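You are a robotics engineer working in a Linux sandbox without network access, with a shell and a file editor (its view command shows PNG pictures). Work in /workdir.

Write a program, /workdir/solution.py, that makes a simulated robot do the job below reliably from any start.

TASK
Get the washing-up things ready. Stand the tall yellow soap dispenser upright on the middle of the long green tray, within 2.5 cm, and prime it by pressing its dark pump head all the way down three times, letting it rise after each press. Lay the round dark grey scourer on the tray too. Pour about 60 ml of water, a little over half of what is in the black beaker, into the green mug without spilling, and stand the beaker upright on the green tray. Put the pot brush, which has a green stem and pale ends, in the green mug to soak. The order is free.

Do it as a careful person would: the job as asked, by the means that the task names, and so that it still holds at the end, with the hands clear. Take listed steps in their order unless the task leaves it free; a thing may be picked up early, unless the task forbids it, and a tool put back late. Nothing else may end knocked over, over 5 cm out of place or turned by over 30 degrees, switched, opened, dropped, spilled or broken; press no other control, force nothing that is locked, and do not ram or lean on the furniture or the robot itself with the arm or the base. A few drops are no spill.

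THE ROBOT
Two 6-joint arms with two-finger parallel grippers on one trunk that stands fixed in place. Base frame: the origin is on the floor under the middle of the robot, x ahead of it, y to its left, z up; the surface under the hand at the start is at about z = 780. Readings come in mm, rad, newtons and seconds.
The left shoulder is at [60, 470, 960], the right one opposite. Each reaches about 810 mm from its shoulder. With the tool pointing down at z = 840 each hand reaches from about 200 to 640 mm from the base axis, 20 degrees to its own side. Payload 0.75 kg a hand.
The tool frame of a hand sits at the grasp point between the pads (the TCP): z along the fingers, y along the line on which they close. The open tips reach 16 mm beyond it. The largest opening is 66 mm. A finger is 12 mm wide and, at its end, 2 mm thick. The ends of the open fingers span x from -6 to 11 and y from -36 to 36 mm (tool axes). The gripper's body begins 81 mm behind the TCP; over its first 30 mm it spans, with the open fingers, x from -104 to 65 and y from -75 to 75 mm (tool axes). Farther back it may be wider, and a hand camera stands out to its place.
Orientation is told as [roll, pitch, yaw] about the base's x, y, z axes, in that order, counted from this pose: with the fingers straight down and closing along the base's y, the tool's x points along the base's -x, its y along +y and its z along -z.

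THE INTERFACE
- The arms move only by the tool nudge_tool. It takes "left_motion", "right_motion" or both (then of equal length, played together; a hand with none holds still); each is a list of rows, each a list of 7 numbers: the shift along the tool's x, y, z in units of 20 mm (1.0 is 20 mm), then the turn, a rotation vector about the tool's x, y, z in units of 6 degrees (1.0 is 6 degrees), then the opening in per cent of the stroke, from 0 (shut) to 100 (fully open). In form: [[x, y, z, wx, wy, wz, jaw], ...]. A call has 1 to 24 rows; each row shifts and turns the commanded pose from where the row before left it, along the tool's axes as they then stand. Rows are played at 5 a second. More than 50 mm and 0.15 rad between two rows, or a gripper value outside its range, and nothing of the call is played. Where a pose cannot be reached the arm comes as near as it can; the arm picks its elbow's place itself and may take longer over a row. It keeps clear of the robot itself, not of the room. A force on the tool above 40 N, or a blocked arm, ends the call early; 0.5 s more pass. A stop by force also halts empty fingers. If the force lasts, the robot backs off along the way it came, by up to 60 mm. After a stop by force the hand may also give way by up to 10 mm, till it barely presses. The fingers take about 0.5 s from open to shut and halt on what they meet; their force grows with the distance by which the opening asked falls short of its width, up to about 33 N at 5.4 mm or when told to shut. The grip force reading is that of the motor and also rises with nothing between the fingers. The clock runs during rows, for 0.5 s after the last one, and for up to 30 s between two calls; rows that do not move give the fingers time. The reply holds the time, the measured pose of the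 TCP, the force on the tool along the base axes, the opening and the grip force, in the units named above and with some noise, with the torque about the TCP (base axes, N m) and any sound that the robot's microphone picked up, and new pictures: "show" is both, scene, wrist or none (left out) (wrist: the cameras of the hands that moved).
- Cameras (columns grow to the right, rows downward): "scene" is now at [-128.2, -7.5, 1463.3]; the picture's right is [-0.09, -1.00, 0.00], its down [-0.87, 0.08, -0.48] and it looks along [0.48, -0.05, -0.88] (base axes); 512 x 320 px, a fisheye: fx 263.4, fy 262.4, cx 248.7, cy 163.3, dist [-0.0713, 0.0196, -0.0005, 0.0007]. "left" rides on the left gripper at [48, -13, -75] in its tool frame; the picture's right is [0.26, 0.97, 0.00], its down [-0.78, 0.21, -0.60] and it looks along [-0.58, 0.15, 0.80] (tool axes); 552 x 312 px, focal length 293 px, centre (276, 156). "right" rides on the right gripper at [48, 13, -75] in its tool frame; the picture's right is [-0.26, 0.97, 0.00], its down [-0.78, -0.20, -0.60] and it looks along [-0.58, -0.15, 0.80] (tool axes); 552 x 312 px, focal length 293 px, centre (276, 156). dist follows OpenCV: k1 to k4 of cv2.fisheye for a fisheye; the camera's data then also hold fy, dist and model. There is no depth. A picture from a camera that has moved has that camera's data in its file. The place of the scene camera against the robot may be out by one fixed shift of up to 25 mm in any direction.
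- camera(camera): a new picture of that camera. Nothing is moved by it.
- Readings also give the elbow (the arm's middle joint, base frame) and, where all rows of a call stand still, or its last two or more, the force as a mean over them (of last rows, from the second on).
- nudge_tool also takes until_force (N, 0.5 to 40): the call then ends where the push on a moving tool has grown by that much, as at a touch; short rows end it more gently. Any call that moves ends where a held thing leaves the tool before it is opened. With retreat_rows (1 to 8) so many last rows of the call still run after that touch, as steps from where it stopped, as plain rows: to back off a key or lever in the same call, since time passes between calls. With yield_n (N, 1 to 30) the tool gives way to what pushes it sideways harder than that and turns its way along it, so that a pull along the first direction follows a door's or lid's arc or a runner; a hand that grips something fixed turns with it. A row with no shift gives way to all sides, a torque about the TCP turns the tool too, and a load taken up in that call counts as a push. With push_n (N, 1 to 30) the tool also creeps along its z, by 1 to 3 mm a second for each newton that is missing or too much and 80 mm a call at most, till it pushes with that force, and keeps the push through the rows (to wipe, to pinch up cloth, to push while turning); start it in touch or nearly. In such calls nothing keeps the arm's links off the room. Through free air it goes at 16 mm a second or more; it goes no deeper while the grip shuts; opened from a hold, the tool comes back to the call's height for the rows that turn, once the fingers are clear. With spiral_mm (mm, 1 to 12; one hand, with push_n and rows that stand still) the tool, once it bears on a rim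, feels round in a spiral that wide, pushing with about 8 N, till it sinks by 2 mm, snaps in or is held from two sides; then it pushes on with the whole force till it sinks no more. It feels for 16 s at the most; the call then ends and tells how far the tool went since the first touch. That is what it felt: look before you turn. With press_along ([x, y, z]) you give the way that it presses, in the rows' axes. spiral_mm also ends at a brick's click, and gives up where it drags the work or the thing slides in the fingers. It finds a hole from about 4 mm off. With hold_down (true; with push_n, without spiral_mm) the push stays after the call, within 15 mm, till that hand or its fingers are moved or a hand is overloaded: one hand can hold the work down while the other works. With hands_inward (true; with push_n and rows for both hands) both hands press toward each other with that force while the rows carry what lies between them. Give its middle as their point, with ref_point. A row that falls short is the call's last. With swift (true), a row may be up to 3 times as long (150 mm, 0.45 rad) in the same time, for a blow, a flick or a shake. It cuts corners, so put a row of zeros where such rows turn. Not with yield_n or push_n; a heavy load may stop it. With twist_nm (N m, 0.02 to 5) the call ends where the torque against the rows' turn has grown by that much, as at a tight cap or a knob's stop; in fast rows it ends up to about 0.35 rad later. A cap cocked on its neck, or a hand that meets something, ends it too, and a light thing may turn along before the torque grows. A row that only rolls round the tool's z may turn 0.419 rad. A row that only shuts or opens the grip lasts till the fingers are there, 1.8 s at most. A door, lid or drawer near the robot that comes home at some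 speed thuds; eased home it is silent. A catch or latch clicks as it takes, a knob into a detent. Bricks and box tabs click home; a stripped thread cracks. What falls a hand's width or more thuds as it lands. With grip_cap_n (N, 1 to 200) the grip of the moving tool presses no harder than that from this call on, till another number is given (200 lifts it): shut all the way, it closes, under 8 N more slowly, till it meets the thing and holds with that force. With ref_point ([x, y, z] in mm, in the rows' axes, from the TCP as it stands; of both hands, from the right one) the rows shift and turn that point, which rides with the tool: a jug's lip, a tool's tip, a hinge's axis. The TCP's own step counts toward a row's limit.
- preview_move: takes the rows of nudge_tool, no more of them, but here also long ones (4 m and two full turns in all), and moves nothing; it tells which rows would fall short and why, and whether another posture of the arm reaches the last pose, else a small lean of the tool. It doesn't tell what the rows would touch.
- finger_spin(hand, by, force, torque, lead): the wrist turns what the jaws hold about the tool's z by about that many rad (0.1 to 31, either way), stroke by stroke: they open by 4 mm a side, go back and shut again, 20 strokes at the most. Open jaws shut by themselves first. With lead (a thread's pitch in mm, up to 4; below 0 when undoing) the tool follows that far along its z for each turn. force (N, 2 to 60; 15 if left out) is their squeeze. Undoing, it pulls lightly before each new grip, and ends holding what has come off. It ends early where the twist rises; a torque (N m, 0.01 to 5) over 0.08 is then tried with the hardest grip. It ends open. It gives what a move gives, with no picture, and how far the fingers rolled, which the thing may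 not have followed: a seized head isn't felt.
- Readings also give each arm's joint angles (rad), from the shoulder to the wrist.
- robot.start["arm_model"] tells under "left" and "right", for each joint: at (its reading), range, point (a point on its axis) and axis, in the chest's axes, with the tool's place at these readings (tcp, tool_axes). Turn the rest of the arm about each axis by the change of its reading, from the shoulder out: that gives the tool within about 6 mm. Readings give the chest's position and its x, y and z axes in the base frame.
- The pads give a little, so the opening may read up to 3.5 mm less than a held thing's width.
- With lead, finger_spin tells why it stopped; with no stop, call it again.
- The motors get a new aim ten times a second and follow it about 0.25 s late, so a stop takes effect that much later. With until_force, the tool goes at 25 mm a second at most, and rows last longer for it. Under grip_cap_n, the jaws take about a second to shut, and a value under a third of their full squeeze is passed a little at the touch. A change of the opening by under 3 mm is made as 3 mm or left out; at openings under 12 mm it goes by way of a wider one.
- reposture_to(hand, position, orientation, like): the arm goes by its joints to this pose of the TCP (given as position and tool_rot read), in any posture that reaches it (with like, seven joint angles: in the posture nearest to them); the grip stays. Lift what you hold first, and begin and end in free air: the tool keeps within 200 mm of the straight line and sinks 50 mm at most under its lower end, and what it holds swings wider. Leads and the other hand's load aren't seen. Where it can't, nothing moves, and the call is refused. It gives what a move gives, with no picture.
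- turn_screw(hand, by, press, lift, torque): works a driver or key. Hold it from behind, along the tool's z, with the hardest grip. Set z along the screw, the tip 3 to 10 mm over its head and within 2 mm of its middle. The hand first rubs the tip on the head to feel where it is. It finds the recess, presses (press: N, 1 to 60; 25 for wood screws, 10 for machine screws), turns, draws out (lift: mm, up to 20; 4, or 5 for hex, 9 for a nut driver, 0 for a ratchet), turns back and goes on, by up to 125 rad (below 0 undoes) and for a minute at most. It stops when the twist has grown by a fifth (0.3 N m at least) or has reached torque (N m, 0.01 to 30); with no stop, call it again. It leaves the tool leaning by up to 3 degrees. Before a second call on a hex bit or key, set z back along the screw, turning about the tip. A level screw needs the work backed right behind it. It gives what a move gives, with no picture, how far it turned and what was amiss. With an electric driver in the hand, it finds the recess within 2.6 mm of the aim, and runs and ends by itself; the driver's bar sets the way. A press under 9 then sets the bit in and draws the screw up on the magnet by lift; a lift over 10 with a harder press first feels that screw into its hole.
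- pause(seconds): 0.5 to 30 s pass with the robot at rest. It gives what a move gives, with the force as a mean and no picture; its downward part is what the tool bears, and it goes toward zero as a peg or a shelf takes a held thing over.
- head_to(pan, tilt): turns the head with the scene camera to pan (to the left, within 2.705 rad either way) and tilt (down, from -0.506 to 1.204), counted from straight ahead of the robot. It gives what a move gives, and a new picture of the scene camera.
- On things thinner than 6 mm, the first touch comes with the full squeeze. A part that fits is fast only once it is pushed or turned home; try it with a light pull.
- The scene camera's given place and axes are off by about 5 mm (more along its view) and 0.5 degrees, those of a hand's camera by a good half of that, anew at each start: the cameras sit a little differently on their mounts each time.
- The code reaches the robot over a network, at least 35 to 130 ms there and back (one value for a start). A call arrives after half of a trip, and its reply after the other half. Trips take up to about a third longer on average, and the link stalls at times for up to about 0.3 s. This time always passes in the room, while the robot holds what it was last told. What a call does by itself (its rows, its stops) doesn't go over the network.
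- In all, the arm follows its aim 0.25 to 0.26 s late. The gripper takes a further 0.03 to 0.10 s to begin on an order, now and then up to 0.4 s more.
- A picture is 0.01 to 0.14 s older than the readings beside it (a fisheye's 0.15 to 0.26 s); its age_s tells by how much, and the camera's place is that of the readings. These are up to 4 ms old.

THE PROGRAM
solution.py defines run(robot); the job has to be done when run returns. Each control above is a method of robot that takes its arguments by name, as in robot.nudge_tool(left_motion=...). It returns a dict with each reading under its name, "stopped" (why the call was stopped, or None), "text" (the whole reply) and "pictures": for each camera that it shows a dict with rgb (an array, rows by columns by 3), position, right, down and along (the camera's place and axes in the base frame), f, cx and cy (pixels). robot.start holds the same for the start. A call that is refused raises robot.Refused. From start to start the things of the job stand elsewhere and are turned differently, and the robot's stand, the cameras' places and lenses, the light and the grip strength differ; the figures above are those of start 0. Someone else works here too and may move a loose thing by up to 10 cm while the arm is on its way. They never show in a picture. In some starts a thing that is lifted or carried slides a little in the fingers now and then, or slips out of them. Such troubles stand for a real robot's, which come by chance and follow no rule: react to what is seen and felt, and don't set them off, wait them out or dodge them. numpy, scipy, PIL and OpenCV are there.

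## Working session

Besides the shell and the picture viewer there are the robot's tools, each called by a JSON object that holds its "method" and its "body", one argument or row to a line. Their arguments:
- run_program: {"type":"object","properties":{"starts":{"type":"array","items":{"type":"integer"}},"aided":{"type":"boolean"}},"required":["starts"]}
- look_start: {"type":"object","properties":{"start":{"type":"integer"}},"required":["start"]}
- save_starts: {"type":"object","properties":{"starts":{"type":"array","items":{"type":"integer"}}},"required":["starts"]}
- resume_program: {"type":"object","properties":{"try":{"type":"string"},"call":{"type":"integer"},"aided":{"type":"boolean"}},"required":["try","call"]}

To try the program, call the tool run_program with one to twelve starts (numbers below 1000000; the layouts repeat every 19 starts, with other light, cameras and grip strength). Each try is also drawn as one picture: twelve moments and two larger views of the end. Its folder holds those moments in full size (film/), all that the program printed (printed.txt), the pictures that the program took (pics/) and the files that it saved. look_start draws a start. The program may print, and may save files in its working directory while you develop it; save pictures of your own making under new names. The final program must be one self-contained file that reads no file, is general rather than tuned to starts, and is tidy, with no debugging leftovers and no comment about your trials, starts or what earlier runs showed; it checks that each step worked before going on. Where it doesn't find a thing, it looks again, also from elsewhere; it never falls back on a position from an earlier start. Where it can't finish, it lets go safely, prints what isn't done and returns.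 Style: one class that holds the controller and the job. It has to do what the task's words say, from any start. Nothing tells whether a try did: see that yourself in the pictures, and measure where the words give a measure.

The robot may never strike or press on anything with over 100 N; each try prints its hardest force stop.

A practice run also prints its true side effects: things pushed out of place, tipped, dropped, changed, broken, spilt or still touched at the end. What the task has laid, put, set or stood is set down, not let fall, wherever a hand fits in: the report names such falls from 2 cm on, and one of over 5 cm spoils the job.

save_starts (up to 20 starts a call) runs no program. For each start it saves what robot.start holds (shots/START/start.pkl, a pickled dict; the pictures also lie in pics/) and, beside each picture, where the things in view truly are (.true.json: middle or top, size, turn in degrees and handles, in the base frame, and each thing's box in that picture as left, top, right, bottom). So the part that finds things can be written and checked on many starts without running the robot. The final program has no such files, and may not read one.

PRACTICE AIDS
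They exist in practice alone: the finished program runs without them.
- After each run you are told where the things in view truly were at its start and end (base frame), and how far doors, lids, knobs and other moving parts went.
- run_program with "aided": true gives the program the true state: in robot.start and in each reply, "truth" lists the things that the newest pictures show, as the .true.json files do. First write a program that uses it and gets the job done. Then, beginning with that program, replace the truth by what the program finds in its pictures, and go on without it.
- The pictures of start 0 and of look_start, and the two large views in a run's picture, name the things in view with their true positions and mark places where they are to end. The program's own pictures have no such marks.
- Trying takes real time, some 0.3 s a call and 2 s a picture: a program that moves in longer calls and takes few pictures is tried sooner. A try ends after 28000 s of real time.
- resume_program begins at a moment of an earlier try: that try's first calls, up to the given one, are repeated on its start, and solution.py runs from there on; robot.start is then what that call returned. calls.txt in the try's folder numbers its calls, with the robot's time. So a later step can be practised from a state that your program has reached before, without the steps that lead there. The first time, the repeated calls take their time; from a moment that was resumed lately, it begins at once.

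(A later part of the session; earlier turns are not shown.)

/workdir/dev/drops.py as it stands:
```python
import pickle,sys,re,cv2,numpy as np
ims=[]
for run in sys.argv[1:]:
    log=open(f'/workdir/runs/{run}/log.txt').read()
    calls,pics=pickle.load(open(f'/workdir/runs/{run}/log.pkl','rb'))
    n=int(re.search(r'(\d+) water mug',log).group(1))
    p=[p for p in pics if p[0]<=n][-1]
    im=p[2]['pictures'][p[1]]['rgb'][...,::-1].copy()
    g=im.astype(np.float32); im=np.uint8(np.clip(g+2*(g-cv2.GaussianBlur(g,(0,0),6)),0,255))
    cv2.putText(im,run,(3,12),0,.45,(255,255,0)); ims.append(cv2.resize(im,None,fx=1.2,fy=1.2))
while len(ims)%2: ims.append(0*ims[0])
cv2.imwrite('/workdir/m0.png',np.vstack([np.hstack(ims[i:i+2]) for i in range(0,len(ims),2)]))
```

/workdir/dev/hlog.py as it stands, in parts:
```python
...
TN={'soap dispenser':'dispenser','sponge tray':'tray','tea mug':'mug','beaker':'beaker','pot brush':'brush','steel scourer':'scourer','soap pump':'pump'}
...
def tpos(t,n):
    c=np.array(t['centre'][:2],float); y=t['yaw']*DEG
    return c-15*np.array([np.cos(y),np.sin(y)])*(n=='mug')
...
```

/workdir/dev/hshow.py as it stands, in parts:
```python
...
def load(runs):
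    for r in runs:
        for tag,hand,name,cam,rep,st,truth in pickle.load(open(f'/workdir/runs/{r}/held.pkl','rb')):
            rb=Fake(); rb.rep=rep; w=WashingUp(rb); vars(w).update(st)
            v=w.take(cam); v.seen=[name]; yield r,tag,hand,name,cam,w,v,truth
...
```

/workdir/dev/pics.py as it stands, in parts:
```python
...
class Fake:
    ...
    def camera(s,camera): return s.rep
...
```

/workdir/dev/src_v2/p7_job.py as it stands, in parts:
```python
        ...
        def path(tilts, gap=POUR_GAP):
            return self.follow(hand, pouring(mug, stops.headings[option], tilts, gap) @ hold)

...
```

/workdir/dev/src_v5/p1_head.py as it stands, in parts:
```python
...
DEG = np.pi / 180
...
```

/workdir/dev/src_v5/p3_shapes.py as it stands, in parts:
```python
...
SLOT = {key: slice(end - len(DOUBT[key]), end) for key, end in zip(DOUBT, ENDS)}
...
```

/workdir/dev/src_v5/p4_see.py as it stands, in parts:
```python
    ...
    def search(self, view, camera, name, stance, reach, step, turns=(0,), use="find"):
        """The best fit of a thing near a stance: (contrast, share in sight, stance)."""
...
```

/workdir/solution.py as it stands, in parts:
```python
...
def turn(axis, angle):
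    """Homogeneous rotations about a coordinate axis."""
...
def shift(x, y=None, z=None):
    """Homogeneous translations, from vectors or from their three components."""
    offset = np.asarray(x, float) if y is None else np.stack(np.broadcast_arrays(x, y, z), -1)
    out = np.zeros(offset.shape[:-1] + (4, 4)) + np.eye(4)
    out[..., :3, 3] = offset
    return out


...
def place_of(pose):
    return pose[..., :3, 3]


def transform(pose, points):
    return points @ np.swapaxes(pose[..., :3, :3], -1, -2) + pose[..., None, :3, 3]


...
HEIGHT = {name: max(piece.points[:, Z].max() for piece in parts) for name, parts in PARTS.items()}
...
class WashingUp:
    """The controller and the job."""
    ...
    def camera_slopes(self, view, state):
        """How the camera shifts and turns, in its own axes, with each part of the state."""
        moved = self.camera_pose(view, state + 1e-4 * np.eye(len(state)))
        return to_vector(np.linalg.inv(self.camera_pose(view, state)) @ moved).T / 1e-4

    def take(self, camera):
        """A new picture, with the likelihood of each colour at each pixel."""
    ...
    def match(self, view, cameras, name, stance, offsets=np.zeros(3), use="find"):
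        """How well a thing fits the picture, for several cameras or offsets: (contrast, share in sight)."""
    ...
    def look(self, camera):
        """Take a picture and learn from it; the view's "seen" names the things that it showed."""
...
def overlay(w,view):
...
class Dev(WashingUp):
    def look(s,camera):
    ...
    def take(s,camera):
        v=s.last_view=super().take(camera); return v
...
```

```bash
cd /workdir; export OMP_NUM_THREADS=1; cat dev/pics.py; cat > dev/berr.py <<'E'
exec(open('/workdir/dev/pics.py').read())
import sys,os,re
for r in sorted(sum([glob.glob('runs/'+a+'_*') for a in sys.argv[1:]],[])):
    if not os.path.exists(r+'/log.pkl'): continue
    calls,pics=pickle.load(open(f'{r}/log.pkl','rb')); log=open(r+'/log.txt').read()
    m=re.search(r'(\d+) PICK_UP brush (\w+) cost \S+ dip (\d+)',log)
    if not m: continue
    n0=int(m.group(1)); T={}
    for k,kw,rep in calls[:n0]: T.update({TN[t['name']]:t for t in rep.get('truth',[]) if t['name'] in TN})
    out=[]
    for n,cam,rep,rd,st,db,th in pics:
        if n<n0 or th['brush']['hand']: 
            if n>n0: break
            continue
        E={k:st[SLOT[k]][:2]-tpos(T[k],k) for k in th if k in T}; f=np.median([E[k] for k in E if k!='brush'],0); y=T['brush']['yaw']*DEG; R=np.array([[np.cos(y),np.sin(y)],[-np.sin(y),np.cos(y)]])
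        out.append(f'{cam[0]}{R@(E["brush"]-f)}')
    print(r[5:],'dip',m.group(3),'yaw err %.0f'%((st[SLOT['brush']][2]/DEG-T['brush']['yaw'])%180-90),*out)
E
python dev/berr.py 054 041
```

```text
"""iterate logged pictures with the state after them"""
import pickle,glob
exec(open('/workdir/solution.py').read().split('# ---- development')[0])
np.set_printoptions(precision=1,suppress=True,linewidth=200)
class Fake:
    start={}; Refused=Exception
    def camera(s,camera): return s.rep
def logged(runs,want=lambda n,cam,w,T:True):
    for r in runs:
        calls,pics=pickle.load(open(f'{r}/log.pkl','rb'))
        for n,cam,rep,readings,state,doubt,things in pics:
            rb=Fake(); rb.rep=rep; w=WashingUp(rb); w.readings=readings; w.state=state; w.doubt=doubt
            w.things={k:SimpleNamespace(**t) for k,t in things.items()}; w.relief=w.relief
            T={t['name']:t for t in rep.get('truth',[])}
            if want(n,cam,w,T):
                w.wood['scene']=np.array([.36,0,4.7]); yield r,n,cam,w,w.take(cam),TTraceback (most recent call last):
  File "/workdir/dev/berr.py", line 9, in <module>
    for k,kw,rep in calls[:n0]: T.update({TN[t['name']]:t for t in rep.get('truth',[]) if t['name'] in TN})
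                                                                                                       ^^
NameError: name 'TN' is not defined. Did you mean: 'T'?
```

```bash
cd /workdir; export OMP_NUM_THREADS=1; sed -i '1a TN={"soap dispenser":"dispenser","sponge tray":"tray","tea mug":"mug","beaker":"beaker","pot brush":"brush","steel scourer":"scourer"}\ndef tpos(t,n): y=t["yaw"]*DEG; return np.array(t["centre"][:2],float)-15*np.array([np.cos(y),np.sin(y)])*(n=="mug")' dev/berr.py; python dev/berr.py 054 041; python dev/drops.py 054_start{19,20,21,23,28,29,31,33}; ls -la m0.png
```

```text
041_start22 dip 66 yaw err -90 r[-2.2  2.3] s[-2.2  2.5] r[-2.   2.6] r[-1.9  2.7]
041_start23 dip 52 yaw err 89 r[ 4.1 -0.9] s[ 4. -1.] r[ 4.  -1.1] r[ 3.9 -1.2]
041_start24 dip 80 yaw err 90 r[-0.4 -0.6] s[-0.6 -0.3] r[-0.4 -0.1] r[-0.5 -0. ]
041_start25 dip 38 yaw err 90 r[-0.2 -1.8] s[-0.2 -1.8] r[-0.2 -1.8] r[-0.2 -1.8]
041_start26 dip 80 yaw err 89 r[-2. -3.] s[-1.4 -2.8] r[-1.7 -2. ] r[-1.7 -1.5]
041_start27 dip 38 yaw err -88 r[1.4 2.6] s[1.6 2.7] r[1.6 2.7] r[1.6 2.7]
041_start30 dip 80 yaw err -90 r[ 0.3 -2.3] s[ 0.2 -2.5] r[ 0.2 -2. ] r[ 0.2 -1.8]
041_start33 dip 80 yaw err -89 r[3.4 0. ] s[3.4 0.2] r[2.5 0.1] r[ 2.3 -0.1]
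054_start19 dip 80 yaw err 90 r[-1.1 -3.9] s[-1.2 -3.5] r[-0.9 -3.1] r[-0.9 -2.9]
054_start20 dip 66 yaw err -86 r[ 4.3 -5.3] s[ 4.9 -5.6] r[ 5.  -5.6] r[ 4.5 -6.1]
054_start21 dip 66 yaw err -89 r[ 0.1 -0.9] s[-0.1 -0.9] r[-0.1 -0.8] r[-0.1 -0.9]
054_start23 dip 52 yaw err 90 r[ 1.9 -1.2] s[ 1.9 -1.3] r[ 1.8 -1.3] r[ 1.8 -1.3]
054_start28 dip 66 yaw err -87 r[4.8 0.3] s[5.1 0.2] r[3.4 0.5] r[3.5 0.6]
054_start29 dip 80 yaw err -89 r[ 1.9 -3.6] s[ 1.7 -3.9] r[ 1.8 -3.3] r[ 1.9 -3.1]
054_start31 dip 66 yaw err -89 r[-1.9  0.5] s[-1.7  0.8] r[-1.7  0.8] r[-1.7  0.8]
054_start33 dip 80 yaw err -88 r[4.  0.4] s[3.7 0.5] r[2.9 0.2] r[2.7 0.2]
-rw-r--r-- 1 agent agent 3123418 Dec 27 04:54 m0.png
```

View /workdir/m0.png

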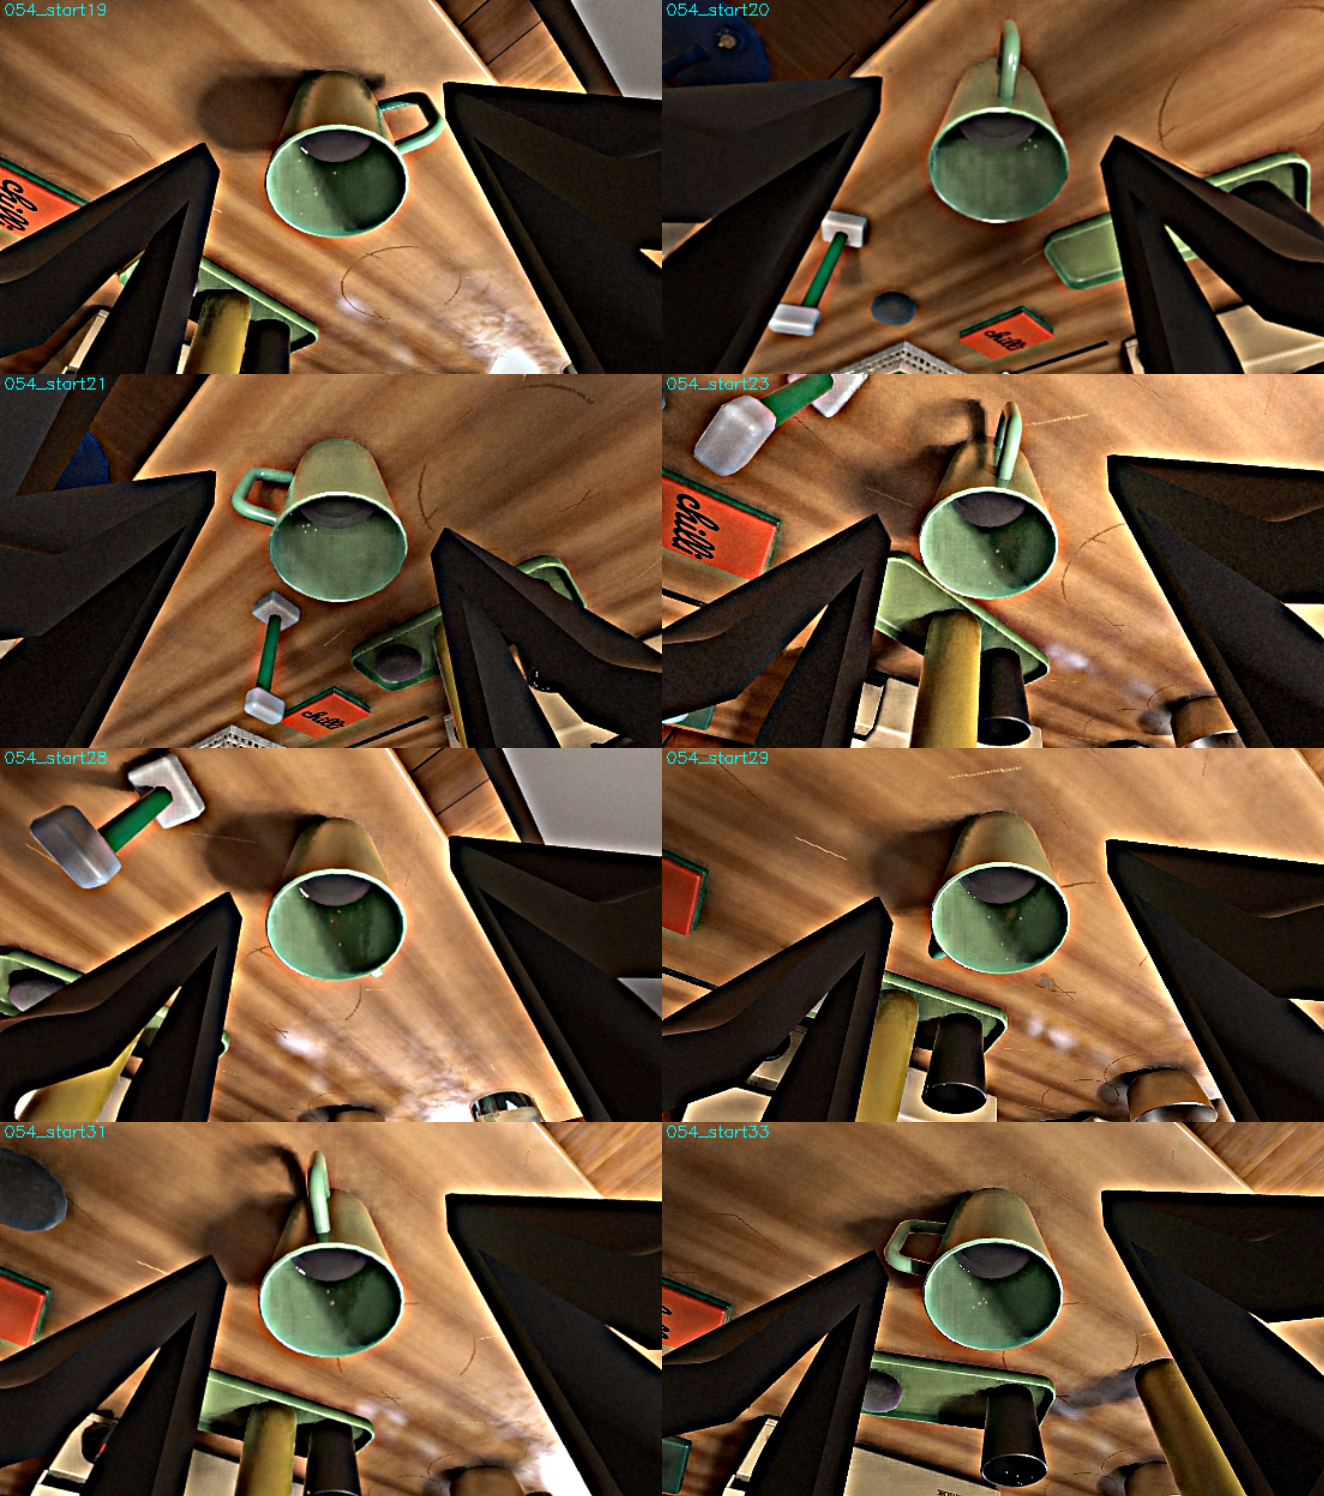

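```bash
cd /workdir; export OMP_NUM_THREADS=1; cat > dev/gtune.py <<'E'
import pickle,glob,sys
exec(open('/workdir/solution.py').read().split('# ---- development')[0])
np.set_printoptions(precision=1,suppress=True,linewidth=200)
w=WashingUp(SimpleNamespace(start={}))
for f in sorted(sum([glob.glob(f'runs/{a}_*/grips/*.pkl') for a in sys.argv[1:]],[])):
    hand,name,tool,grip,views,c,tilt=pickle.load(open(f,'rb'))
    if c is None: continue
    for v in views: v.colours={k:np.float32(x) for k,x in v.colours.items()}; v.depth=np.float32(v.depth)
    swings=np.arange(-24,25,2)*DEG
    slides = np.array(list(itertools.product(range(-6, 7, 3), range(-39, 22, 3))))
    offsets = slides @ [np.cross([0, 1, 0], grip[:3, Z]), grip[:3, Z]]
    fit = -0.3 * np.abs(swings)[:, None] - np.abs(slides) @ [0.008, 0.002]; parts=[]
    for view in views:
        use = "near" if view.camera == hand and name == "dispenser" else "find"
        contrast, share = np.stack([w.match(view, view.eye, name, tool @ turn(Y, swing) @ grip, offsets @ tool[:3, :3].T, use) for swing in swings], 1)
        fit=fit+contrast*np.sqrt(share); parts.append((contrast,share))
    z=(len(swings)//2,np.argmin(np.abs(slides).sum(1))); b=np.unravel_index(fit.argmax(),fit.shape)
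    ev=fit.max()-fit[len(swings)//2,np.abs(slides).max(1)<=3].max()
    W=np.exp((fit-fit.max())/.03); W/=W.sum(); g=shift(W.sum(0)@offsets)@turn(Y,W.sum(1)@swings)@grip
    H={'dispenser':215}.get(name,HEIGHT[name]); e=lambda g:transform(tool@g,np.array([[0,0,H/2]]))[0]-c
    print(f[5:].replace('start','').replace('/grips','')[:-4],name[:3],'ev %.2f'%ev,e(grip),'->',e(g),'foot',place_of(tool@g-tool@grip),'tilt',tilt,'%.0f'%(np.arccos(min(1,(tool@g)[2,2]))/DEG),'|',*['%s %.2f/%.1f>%.2f/%.1f'%(v.camera[0],p[0][z],p[1][z],p[0][b],p[1][b]) for v,p in zip(views,parts)])
E
python dev/gtune.py 054
```

```text
054_19/062 dis ev 0.00 [0.8 3.3 0.1] -> [ 2.2  2.  -3.5] foot [ 1.4 -1.2 -3.6] tilt 0 1 | s 0.88/0.7>0.90/0.7 l 0.70/0.4>0.72/0.4
054_19/070 dis ev 0.02 [2.3 2.7 1.6] -> [ 3.7  0.9 -0.7] foot [ 0.  -0.  -2.3] tilt 0 2 | s 0.74/0.6>0.73/0.6 r 0.81/0.8>0.85/0.8 l 0.72/0.4>0.84/0.4
054_19/149 bru ev 0.00 [-3.   1.4 -1. ] -> [-2.9  1.5 -4. ] foot [ 0.4  1.  -3. ] tilt 1 0 | s 0.00/0.0>0.00/0.0 r 0.51/0.3>0.51/0.3
054_19/157 bru ev 0.00 [-1.   1.7  1.3] -> [-1.3  1.1 -0.8] foot [ 0.1  0.1 -2.1] tilt 1 1 | s 0.80/0.3>0.87/0.3 l 0.96/0.4>0.89/0.4 r 0.51/0.3>0.55/0.3
054_20/077 bru ev 0.06 [ 7.8 -4.5 -1.1] -> [ 8.1 -4.3 -9.3] foot [ 1.2  1.  -8.2] tilt 0 1 | s 0.93/0.4>0.78/0.4 r 0.55/0.2>0.75/0.3
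054_20/085 bru ev 0.02 [ 5.2 -4.6  1.6] -> [ 5.9 -3.6 -1.6] foot [ 1.1  1.6 -3.2] tilt 1 1 | s 0.74/0.4>0.94/0.4 l 0.80/0.3>0.76/0.4 r 0.52/0.3>0.55/0.3
054_20/118 dis ev 0.00 [-3.8  2.5  0.1] -> [-1.4  1.   1.3] foot [ 3.3 -2.   1.3] tilt 0 0 | s 0.81/0.6>0.91/0.7 l 0.63/0.5>0.68/0.5
054_20/126 dis ev 0.00 [-1.4  3.9  0.6] -> [0.4 1.9 0.3] foot [ 0.6 -0.7 -0.3] tilt 0 1 | s 0.77/0.6>0.75/0.6 r 0.75/0.8>0.84/0.8 l 0.61/0.5>0.83/0.5
054_21/062 dis ev 0.04 [-0.7  1.7 -0.2] -> [ 2.5  0.8 -7. ] foot [ 4.3 -1.3 -6.8] tilt 1 1 | s 0.84/0.3>0.85/0.4 l 0.55/0.4>0.83/0.4
054_21/070 dis ev 0.00 [-0.1  2.7  0.8] -> [ 2.4  1.1 -1.7] foot [ 2.5 -1.6 -2.5] tilt 0 0 | s 0.63/0.4>0.80/0.4 r 0.74/0.7>0.79/0.7 l 0.63/0.4>0.86/0.4
054_21/148 bru ev 0.02 [-0.7 -0.7 -0.9] -> [ 0.5 -0.8 -8. ] foot [ 2.  -0.1 -7.1] tilt 2 1 | s 0.95/0.4>0.86/0.4 r 0.62/0.3>0.74/0.3
054_21/156 bru ev 0.00 [ 0.2 -2.5 -0.3] -> [ 0.8 -2.  -0.3] foot [0.8 0.6 0. ] tilt 2 0 | s 0.86/0.4>0.86/0.4 l 0.99/0.4>0.99/0.4 r 0.55/0.3>0.55/0.3
054_23/028 dis ev 0.30 [ 6.6  2.5 15. ] -> [2.3 1.9 4.5] foot [-11.2  -1.4 -10.1] tilt 5 5 | s 0.49/0.3>0.82/0.3 l 0.27/0.4>0.71/0.4
054_23/037 dis ev 0.11 [2.7 2.2 6.1] -> [6.3 0.6 3.4] foot [ 6.5 -2.9 -2.7] tilt 1 1 | s 0.70/0.5>0.82/0.5 r 0.41/0.8>0.69/0.8 l 0.65/0.4>0.79/0.3
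054_23/114 bru ev 0.18 [-2.7  1.1  0.1] -> [ -2.7   1.1 -11.1] foot [ -1.2   0.4 -11.2] tilt 0 1 | s 0.17/0.1>0.34/0.2 r 0.57/0.2>0.71/0.3
054_23/122 bru ev 0.14 [ -1.4  -1.5 -10.3] -> [ 0.7 -0.5 -3.8] foot [3.3 1.5 6.6] tilt 2 2 | s 0.39/0.4>0.85/0.4 l 0.64/0.5>0.93/0.5 r 0.51/0.2>0.56/0.2
054_28/065 dis ev 0.00 [ 2.3  3.4 -0.2] -> [2.8 2.8 1.2] foot [-0.   0.   1.4] tilt 0 1 | s 0.89/0.7>0.89/0.7 l 0.68/0.4>0.68/0.4
054_28/073 dis ev 0.00 [2.5 2.8 0.1] -> [ 3.7  1.5 -1.2] foot [ 1.1 -1.3 -1.4] tilt 1 0 | s 0.70/0.6>0.65/0.7 r 0.75/0.8>0.79/0.8 l 0.87/0.4>0.86/0.4
054_28/151 bru ev 0.32 [ -2.7 -11.    5.8] -> [  2.6   7.  -11.6] foot [ 11.5  39.4 -13. ] tilt 22 22 | s 0.00/0.1>0.68/0.2 r 0.00/0.2>0.24/0.4
054_28/153 bru ev 0.00 [  2.9   7.  -11. ] -> [  3.4   8.9 -10.6] foot [0.8 2.9 0.8] tilt 22 21 | s 0.59/0.2>0.63/0.2 r 0.23/0.3>0.40/0.3
054_28/155 bru ev 0.00 [  2.9   7.  -12. ] -> [  3.5   9.1 -11.2] foot [1.2 4.1 1.6] tilt 22 22 | s 0.51/0.2>0.59/0.3 r 0.22/0.3>0.44/0.4
054_28/157 bru ev 0.00 [  2.9   7.  -12. ] -> [  3.4   8.8 -10. ] foot [0.8 2.6 2.4] tilt 22 21 | s 0.51/0.2>0.68/0.2 r 0.22/0.3>0.41/0.3
054_28/165 bru ev 0.00 [  5.6  -1.3 -14.1] -> [  5.3  -1.4 -12.2] foot [-0.  -0.   1.8] tilt 3 0 | s 0.60/0.6>0.61/0.6 l 0.83/0.4>0.92/0.3 r 0.36/0.4>0.37/0.3
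054_28/199 bru ev 0.19 [ 2.9  0.5 -0.2] -> [  7.3   1.9 -16.8] foot [  7.9   2.7 -16.5] tilt 2 3 | s 0.59/0.2>0.88/0.3 r 0.51/0.2>0.77/0.3
054_28/208 bru ev 0.45 [  4.4   4.6 -16.2] -> [2.  1.1 1.4] foot [-3.6 -5.  17.7] tilt 4 2 | s 0.61/0.5>0.91/0.4 l 0.19/0.7>0.88/0.5 r 0.46/0.2>0.40/0.2
054_29/062 dis ev 0.03 [-0.  -0.  -0.8] -> [11.8 -1.5  0.6] foot [20.9 -2.5  1.7] tilt 0 5 | s 0.00/0.0>0.00/0.0 l 0.68/0.4>0.92/0.4
054_29/069 dis ev 0.00 [0.8 0.9 2.4] -> [ 1.9  0.5 -1.1] foot [ 1.2 -0.4 -3.5] tilt 1 0 | s 0.49/0.2>0.63/0.2 r 0.79/0.8>0.74/0.8 l 0.67/0.4>0.78/0.4
054_29/149 bru ev 0.03 [-0.7  1.3 -0.3] -> [-0.7  1.3  1.4] foot [-1.   1.1  1.7] tilt 0 1 | s 0.76/0.4>0.90/0.4 r 0.37/0.3>0.38/0.3
054_29/158 bru ev 0.01 [ 3.3  0.4 -0.1] -> [ 3.7  0.9 -5.7] foot [ 0.1  0.2 -5.7] tilt 0 0 | s 0.76/0.3>0.86/0.4 l 0.70/0.3>0.84/0.4 r 0.52/0.3>0.52/0.3
054_31/051 dis ev 0.03 [ 2.2  2.8 -0.3] -> [ 2.8  2.  -1.3] foot [-0.1  0.1 -1. ] tilt 1 1 | s 0.79/0.7>0.78/0.7 l 0.63/0.5>0.74/0.5
054_31/060 dis ev 0.00 [ 2.1 -0.7  2.1] -> [ 1.8 -0.5 -1.1] foot [-0.2  0.1 -3.1] tilt 1 1 | s 0.68/0.6>0.76/0.6 r 0.75/0.8>0.74/0.8 l 0.77/0.5>0.81/0.4
054_31/138 bru ev 0.00 [-0.2  1.1 -0.3] -> [-1.   2.4 -3.7] foot [-0.8  1.4 -3.4] tilt 0 0 | s 0.75/0.5>0.87/0.6 r 0.18/0.3>0.13/0.2
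054_31/147 bru ev 0.00 [3.8 0.4 0.5] -> [ 3.3 -1.5 -4.5] foot [-0.5 -2.2 -4.9] tilt 1 0 | s 0.59/0.3>0.80/0.3 l 0.55/0.6>0.75/0.6 r 0.20/0.3>0.02/0.3
054_33/112 bru ev 0.05 [ 1.6  2.1 -0.8] -> [  2.    3.  -12.7] foot [  1.3   3.1 -11.9] tilt 1 2 | s 0.08/0.0>0.24/0.1 r 0.33/0.3>0.45/0.3
054_33/120 bru ev 0.06 [2.5 2.2 0.6] -> [2.1 1.8 0.1] foot [-0.9 -1.1 -0.5] tilt 1 1 | s 0.86/0.3>0.97/0.4 l 0.77/0.3>0.86/0.4 r 0.38/0.3>0.40/0.3
054_33/154 dis ev 0.00 [-2.7  1.1 -0.6] -> [-2.6  0.9 -1.4] foot [ 0.1 -0.4 -0.8] tilt 1 1 | s 0.85/0.8>0.85/0.8 l 0.65/0.4>0.65/0.4
054_33/163 dis ev 0.00 [-2.3  0.9  0.3] -> [-1.3 -1.5 -0.2] foot [ 1.1 -2.6 -0.5] tilt 0 1 | s 0.71/0.6>0.72/0.6 r 0.65/0.8>0.79/0.8 l 0.64/0.4>0.69/0.4
```

```bash
cd /workdir; sed -n '/PUT_DOWN left/,/TAKE_STOCK/p' runs/054_start23/log.txt | head -24 | cut -c1-190; ls runs/054_start23/ov | sed -n 8,20p; python - <<'E'
import cv2,glob,numpy as np
fs=sorted(glob.glob('/workdir/runs/054_start23/ov/03[2-7]*'))
print(fs)
r=cv2.imread([f for f in fs if 'right' in f][0]); s=cv2.imread([f for f in fs if 'scene' in f][-1])
cv2.imwrite('/workdir/m0.png',np.hstack([cv2.resize(r[:250,130:430],None,fx=2.6,fy=2.6,interpolation=cv2.INTER_CUBIC),cv2.resize(s[70:170,170:290],None,fx=6.5,fy=6.5,interpolation=cv2.INTER_CUBIC)]))
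E
```

```text
 28 PUT_DOWN left
 29   TRUE dispenser in hand [ 4.2  0.3 10.4] tilt -0.2 w 22.8 z 9.5
 31  glide l 3 at [ 635.   54. 1050.] miss [-2.1 -0.4 -4.9] q [  41.   39.   71. -141.   28.  136.] w 22.8
 31 CONFIRM left
 32 look scene tra 0.93/0.6 mug 0.75/0.9 bea 0.69/1.0 bru 0.91/1.0 sco 0.94/1.0  | dis[1.2 1.7]
 33  glide r 1 at [517. -75. 966.] miss [-0.3  1.3 -0.8] q [ 39.  42.  45.   8.  75. -19.] w 66.1
 34 look right tra 0.78/0.8  | dis[1.6 1.6]
 35  glide r 1 at [ 288. -470. 1179.] miss [-1.5  0.  -0.5] q [  1. -21.  88.   1. 112.  -0.] w 66.1
 36 look scene tra 0.92/0.6 mug 0.77/0.8 bea 0.71/1.0 bru 0.88/1.0 sco 0.93/1.0  | dis[1.7 2.2]
 37   grip dispenser ['scene', 'right'] centre err [2.7 2.2 6.1] -> [2.7 2.2 6.1] true tilt 1 est 1
 38  glide l 3 at [ 637.   53. 1019.] miss [-0.5 -2.  -6.4] q [  41.   42.   72. -146.   31.  141.] w 22.8
 38 LOWER left
 44  sink [11.3, 3.3, 0.3, 0.1, 0.1, 0.3] drift [ -1.1  -1.1 -15.4] z 10.2 F [1.7, -2.1, 6.9]
 45 LET_GO left
 46  jaw l 66 65.8
 47  glide l 6 at [ 576.   78. 1008.] miss [-1.6 -0.5  6.1] q [  43.   32.   93. -151.   41.  148.] w 65.8
 49  glide l 2 at [ 289.  470. 1179.] miss [-0.9  0.2 -0.7] q [  0. -20.  87.  -2. 115.  -6.] w 65.8
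 49 TAKE_STOCK
 76 PUT_DOWN left
 78  glide l 3 at [657. 131. 876.] miss [-0.6 -0.7  2.8] q [  19.   55.   60.   76.   45. -105.] w 54.2
 78 CONFIRM left
 79 look scene tra 0.94/0.4 dis 0.78/0.9 mug 0.76/0.9 bru 0.91/1.0 sco 0.93/1.0  | bea[1.9 1.2]
 80  glide l 2 at [657. 131. 856.] miss [-0.6 -1.6  0.1] q [  19.   57.   59.   77.   44. -107.] w 54.2
 80 LOWER left
021_left.jpg
023_left.jpg
027_scene.jpg
028_left_held.jpg
032_scene.jpg
034_right.jpg
036_scene.jpg
037_left_held.jpg
050_scene.jpg
052_left.jpg
054_left.jpg
056_left.jpg
059_scene.jpg
['/workdir/runs/054_start23/ov/032_scene.jpg', '/workdir/runs/054_start23/ov/034_right.jpg', '/workdir/runs/054_start23/ov/036_scene.jpg', '/workdir/runs/054_start23/ov/037_left_held.jpg']
```

View /workdir/m0.png

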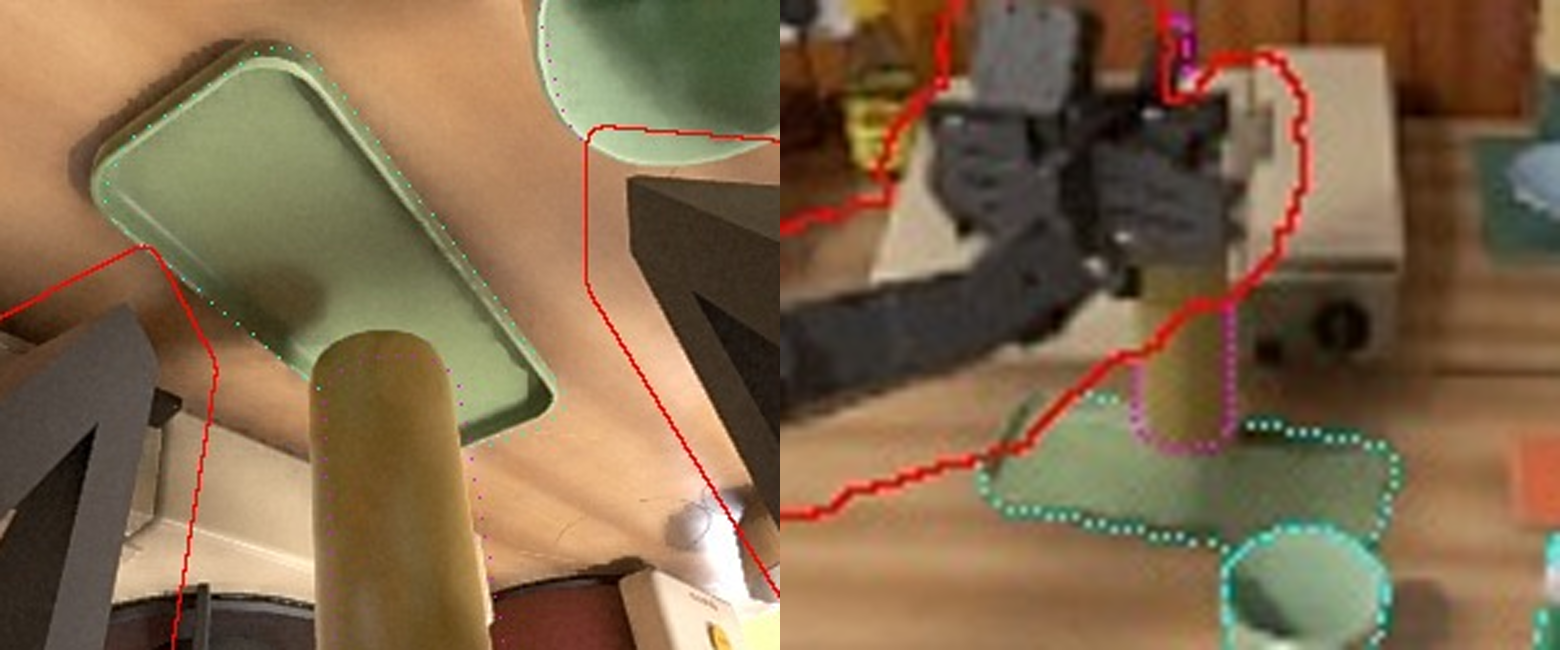

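```bash
cd /workdir; export OMP_NUM_THREADS=1; cat > /tmp/dbg.py <<'E'
import pickle,sys
__name__='x'; exec(open('/workdir/solution.py').read())
class Fake:
    start={}; Refused=Exception
    def camera(s,camera): return s.rep
run,N=sys.argv[1],int(sys.argv[2])
calls,pics=pickle.load(open(f'/workdir/runs/{run}/log.pkl','rb'))
i=[p[0] for p in pics].index(N); n,cam,rep,readings,state,doubt,things=pics[i]
rb=Fake(); rb.rep=rep; w=WashingUp(rb); w.readings=readings; w.state=pics[i-1][4].copy(); w.doubt=pics[i-1][5].copy()
w.things={k:SimpleNamespace(**t) for k,t in things.items()}; w.wood['scene']=np.array([.36,0,4.7])
ee=WashingUp.edge_equations
def spy(s,view,guess,name,slopes,reach):
    r=ee(s,view,guess,name,slopes,reach); print(name,reach,len(r[1]),'rms %.1f'%np.sqrt(np.mean(r[1]**2)),np.round(r[1][::4],0).astype(int), guess[SLOT[name]], guess[SLOT['picture']]); return r
WashingUp.edge_equations=spy
s0=w.state.copy(); v=w.take(cam); sl=w.camera_slopes(v,w.state); print('cam sd',np.sqrt(np.diag(sl@w.doubt@sl.T))*[1,1,1,57,57,57], 'tray sd',np.sqrt(np.diag(w.doubt))[SLOT['tray']]*[1,1,57])
v=w.look(cam); print(v.seen, {k:(w.state-s0)[SLOT[k]] for k in ('tray','table')},(w.state-s0)[SLOT[cam+' joints']]/DEG)
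cv2.imwrite('/workdir/m0.png',cv2.resize(overlay(w,v),None,fx=2,fy=2,interpolation=cv2.INTER_CUBIC))
E
python /tmp/dbg.py 054_start23 34
```

```text
cam sd [5.6 2.1 3.1 0.3 0.3 0.5] tray sd [3.2 3.8 0.5]
tray 8 132 rms 2.1 [-3 -1 -1 -1  1  1  1  1  2  2  3  4  6  3 -3 -3 -3  3 -6  0  0  0  0  0  0  1  1  1  1  1  1  1  1] [638.7  52.6   1.3] [0. 0. 0. 0. 0. 0.]
tray 6 131 rms 1.7 [-2 -1 -1 -1  1  1  1  0  1  1  2  4 -1 -3 -2 -2 -2  4  2  1  1  0  0  0  0  0  1  0  1  0  1  0  0] [637.2  56.6   1.3] [-0.1 -0.3  0.2 -0.   0.   0. ]
tray 4 131 rms 1.4 [-3 -1 -1 -1  1  1  0  0  1  1  2  5  1 -1 -1 -1 -1 -2  3  1  0  0  0  0  0  0  1  0  1  0  1  0  0] [637.9  57.1   1.3] [-0.  -0.3  0.  -0.   0.   0. ]
tray 3 130 rms 1.3 [-3 -1 -1 -2  1  1  0  0  1  1  3  5  0 -1 -1 -1  0 -2  2  1  0  0  0  0  0  0  1  0  1  0  0  0 -1] [638.   56.9   1.3] [-0.  -0.3 -0.  -0.   0.   0. ]
tray 2 131 rms 1.2 [-2 -2 -2 -2  1  1  1  0  1  1  2 -1  2 -1  0  0  0 -1  3  1  0  0  0  0  0  0  1  0  0  0  0  0 -1] [637.7  56.1   1.3] [-0.  -0.2  0.  -0.   0.   0. ]
['tray'] {'tray': array([0.1, 1. , 0. ]), 'table': array([0.2])} [-0.   0.4 -0.2  0.4  0.1  0.2]
```

```bash
cd /workdir; ls; wc -l src/*; cat dev/build.sh
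```

```text
__pycache__
dev
m0.png
m1.png
m2.png
m3.png
pics
runs
shots
solution.py
src
start0
summ.py
   76 src/p1_head.py
  105 src/p2_geom.py
  220 src/p3_shapes.py
   50 src/p3b_class.py
  397 src/p4_see.py
  165 src/p5_move.py
  234 src/p6_plan.py
  368 src/p7_job.py
 1615 total
#!/bin/bash
# build.sh [harness files...]  -> solution.py
cd /workdir; cat src/p*.py "$@" > solution.py; python -m py_compile solution.py && wc -l solution.py
```

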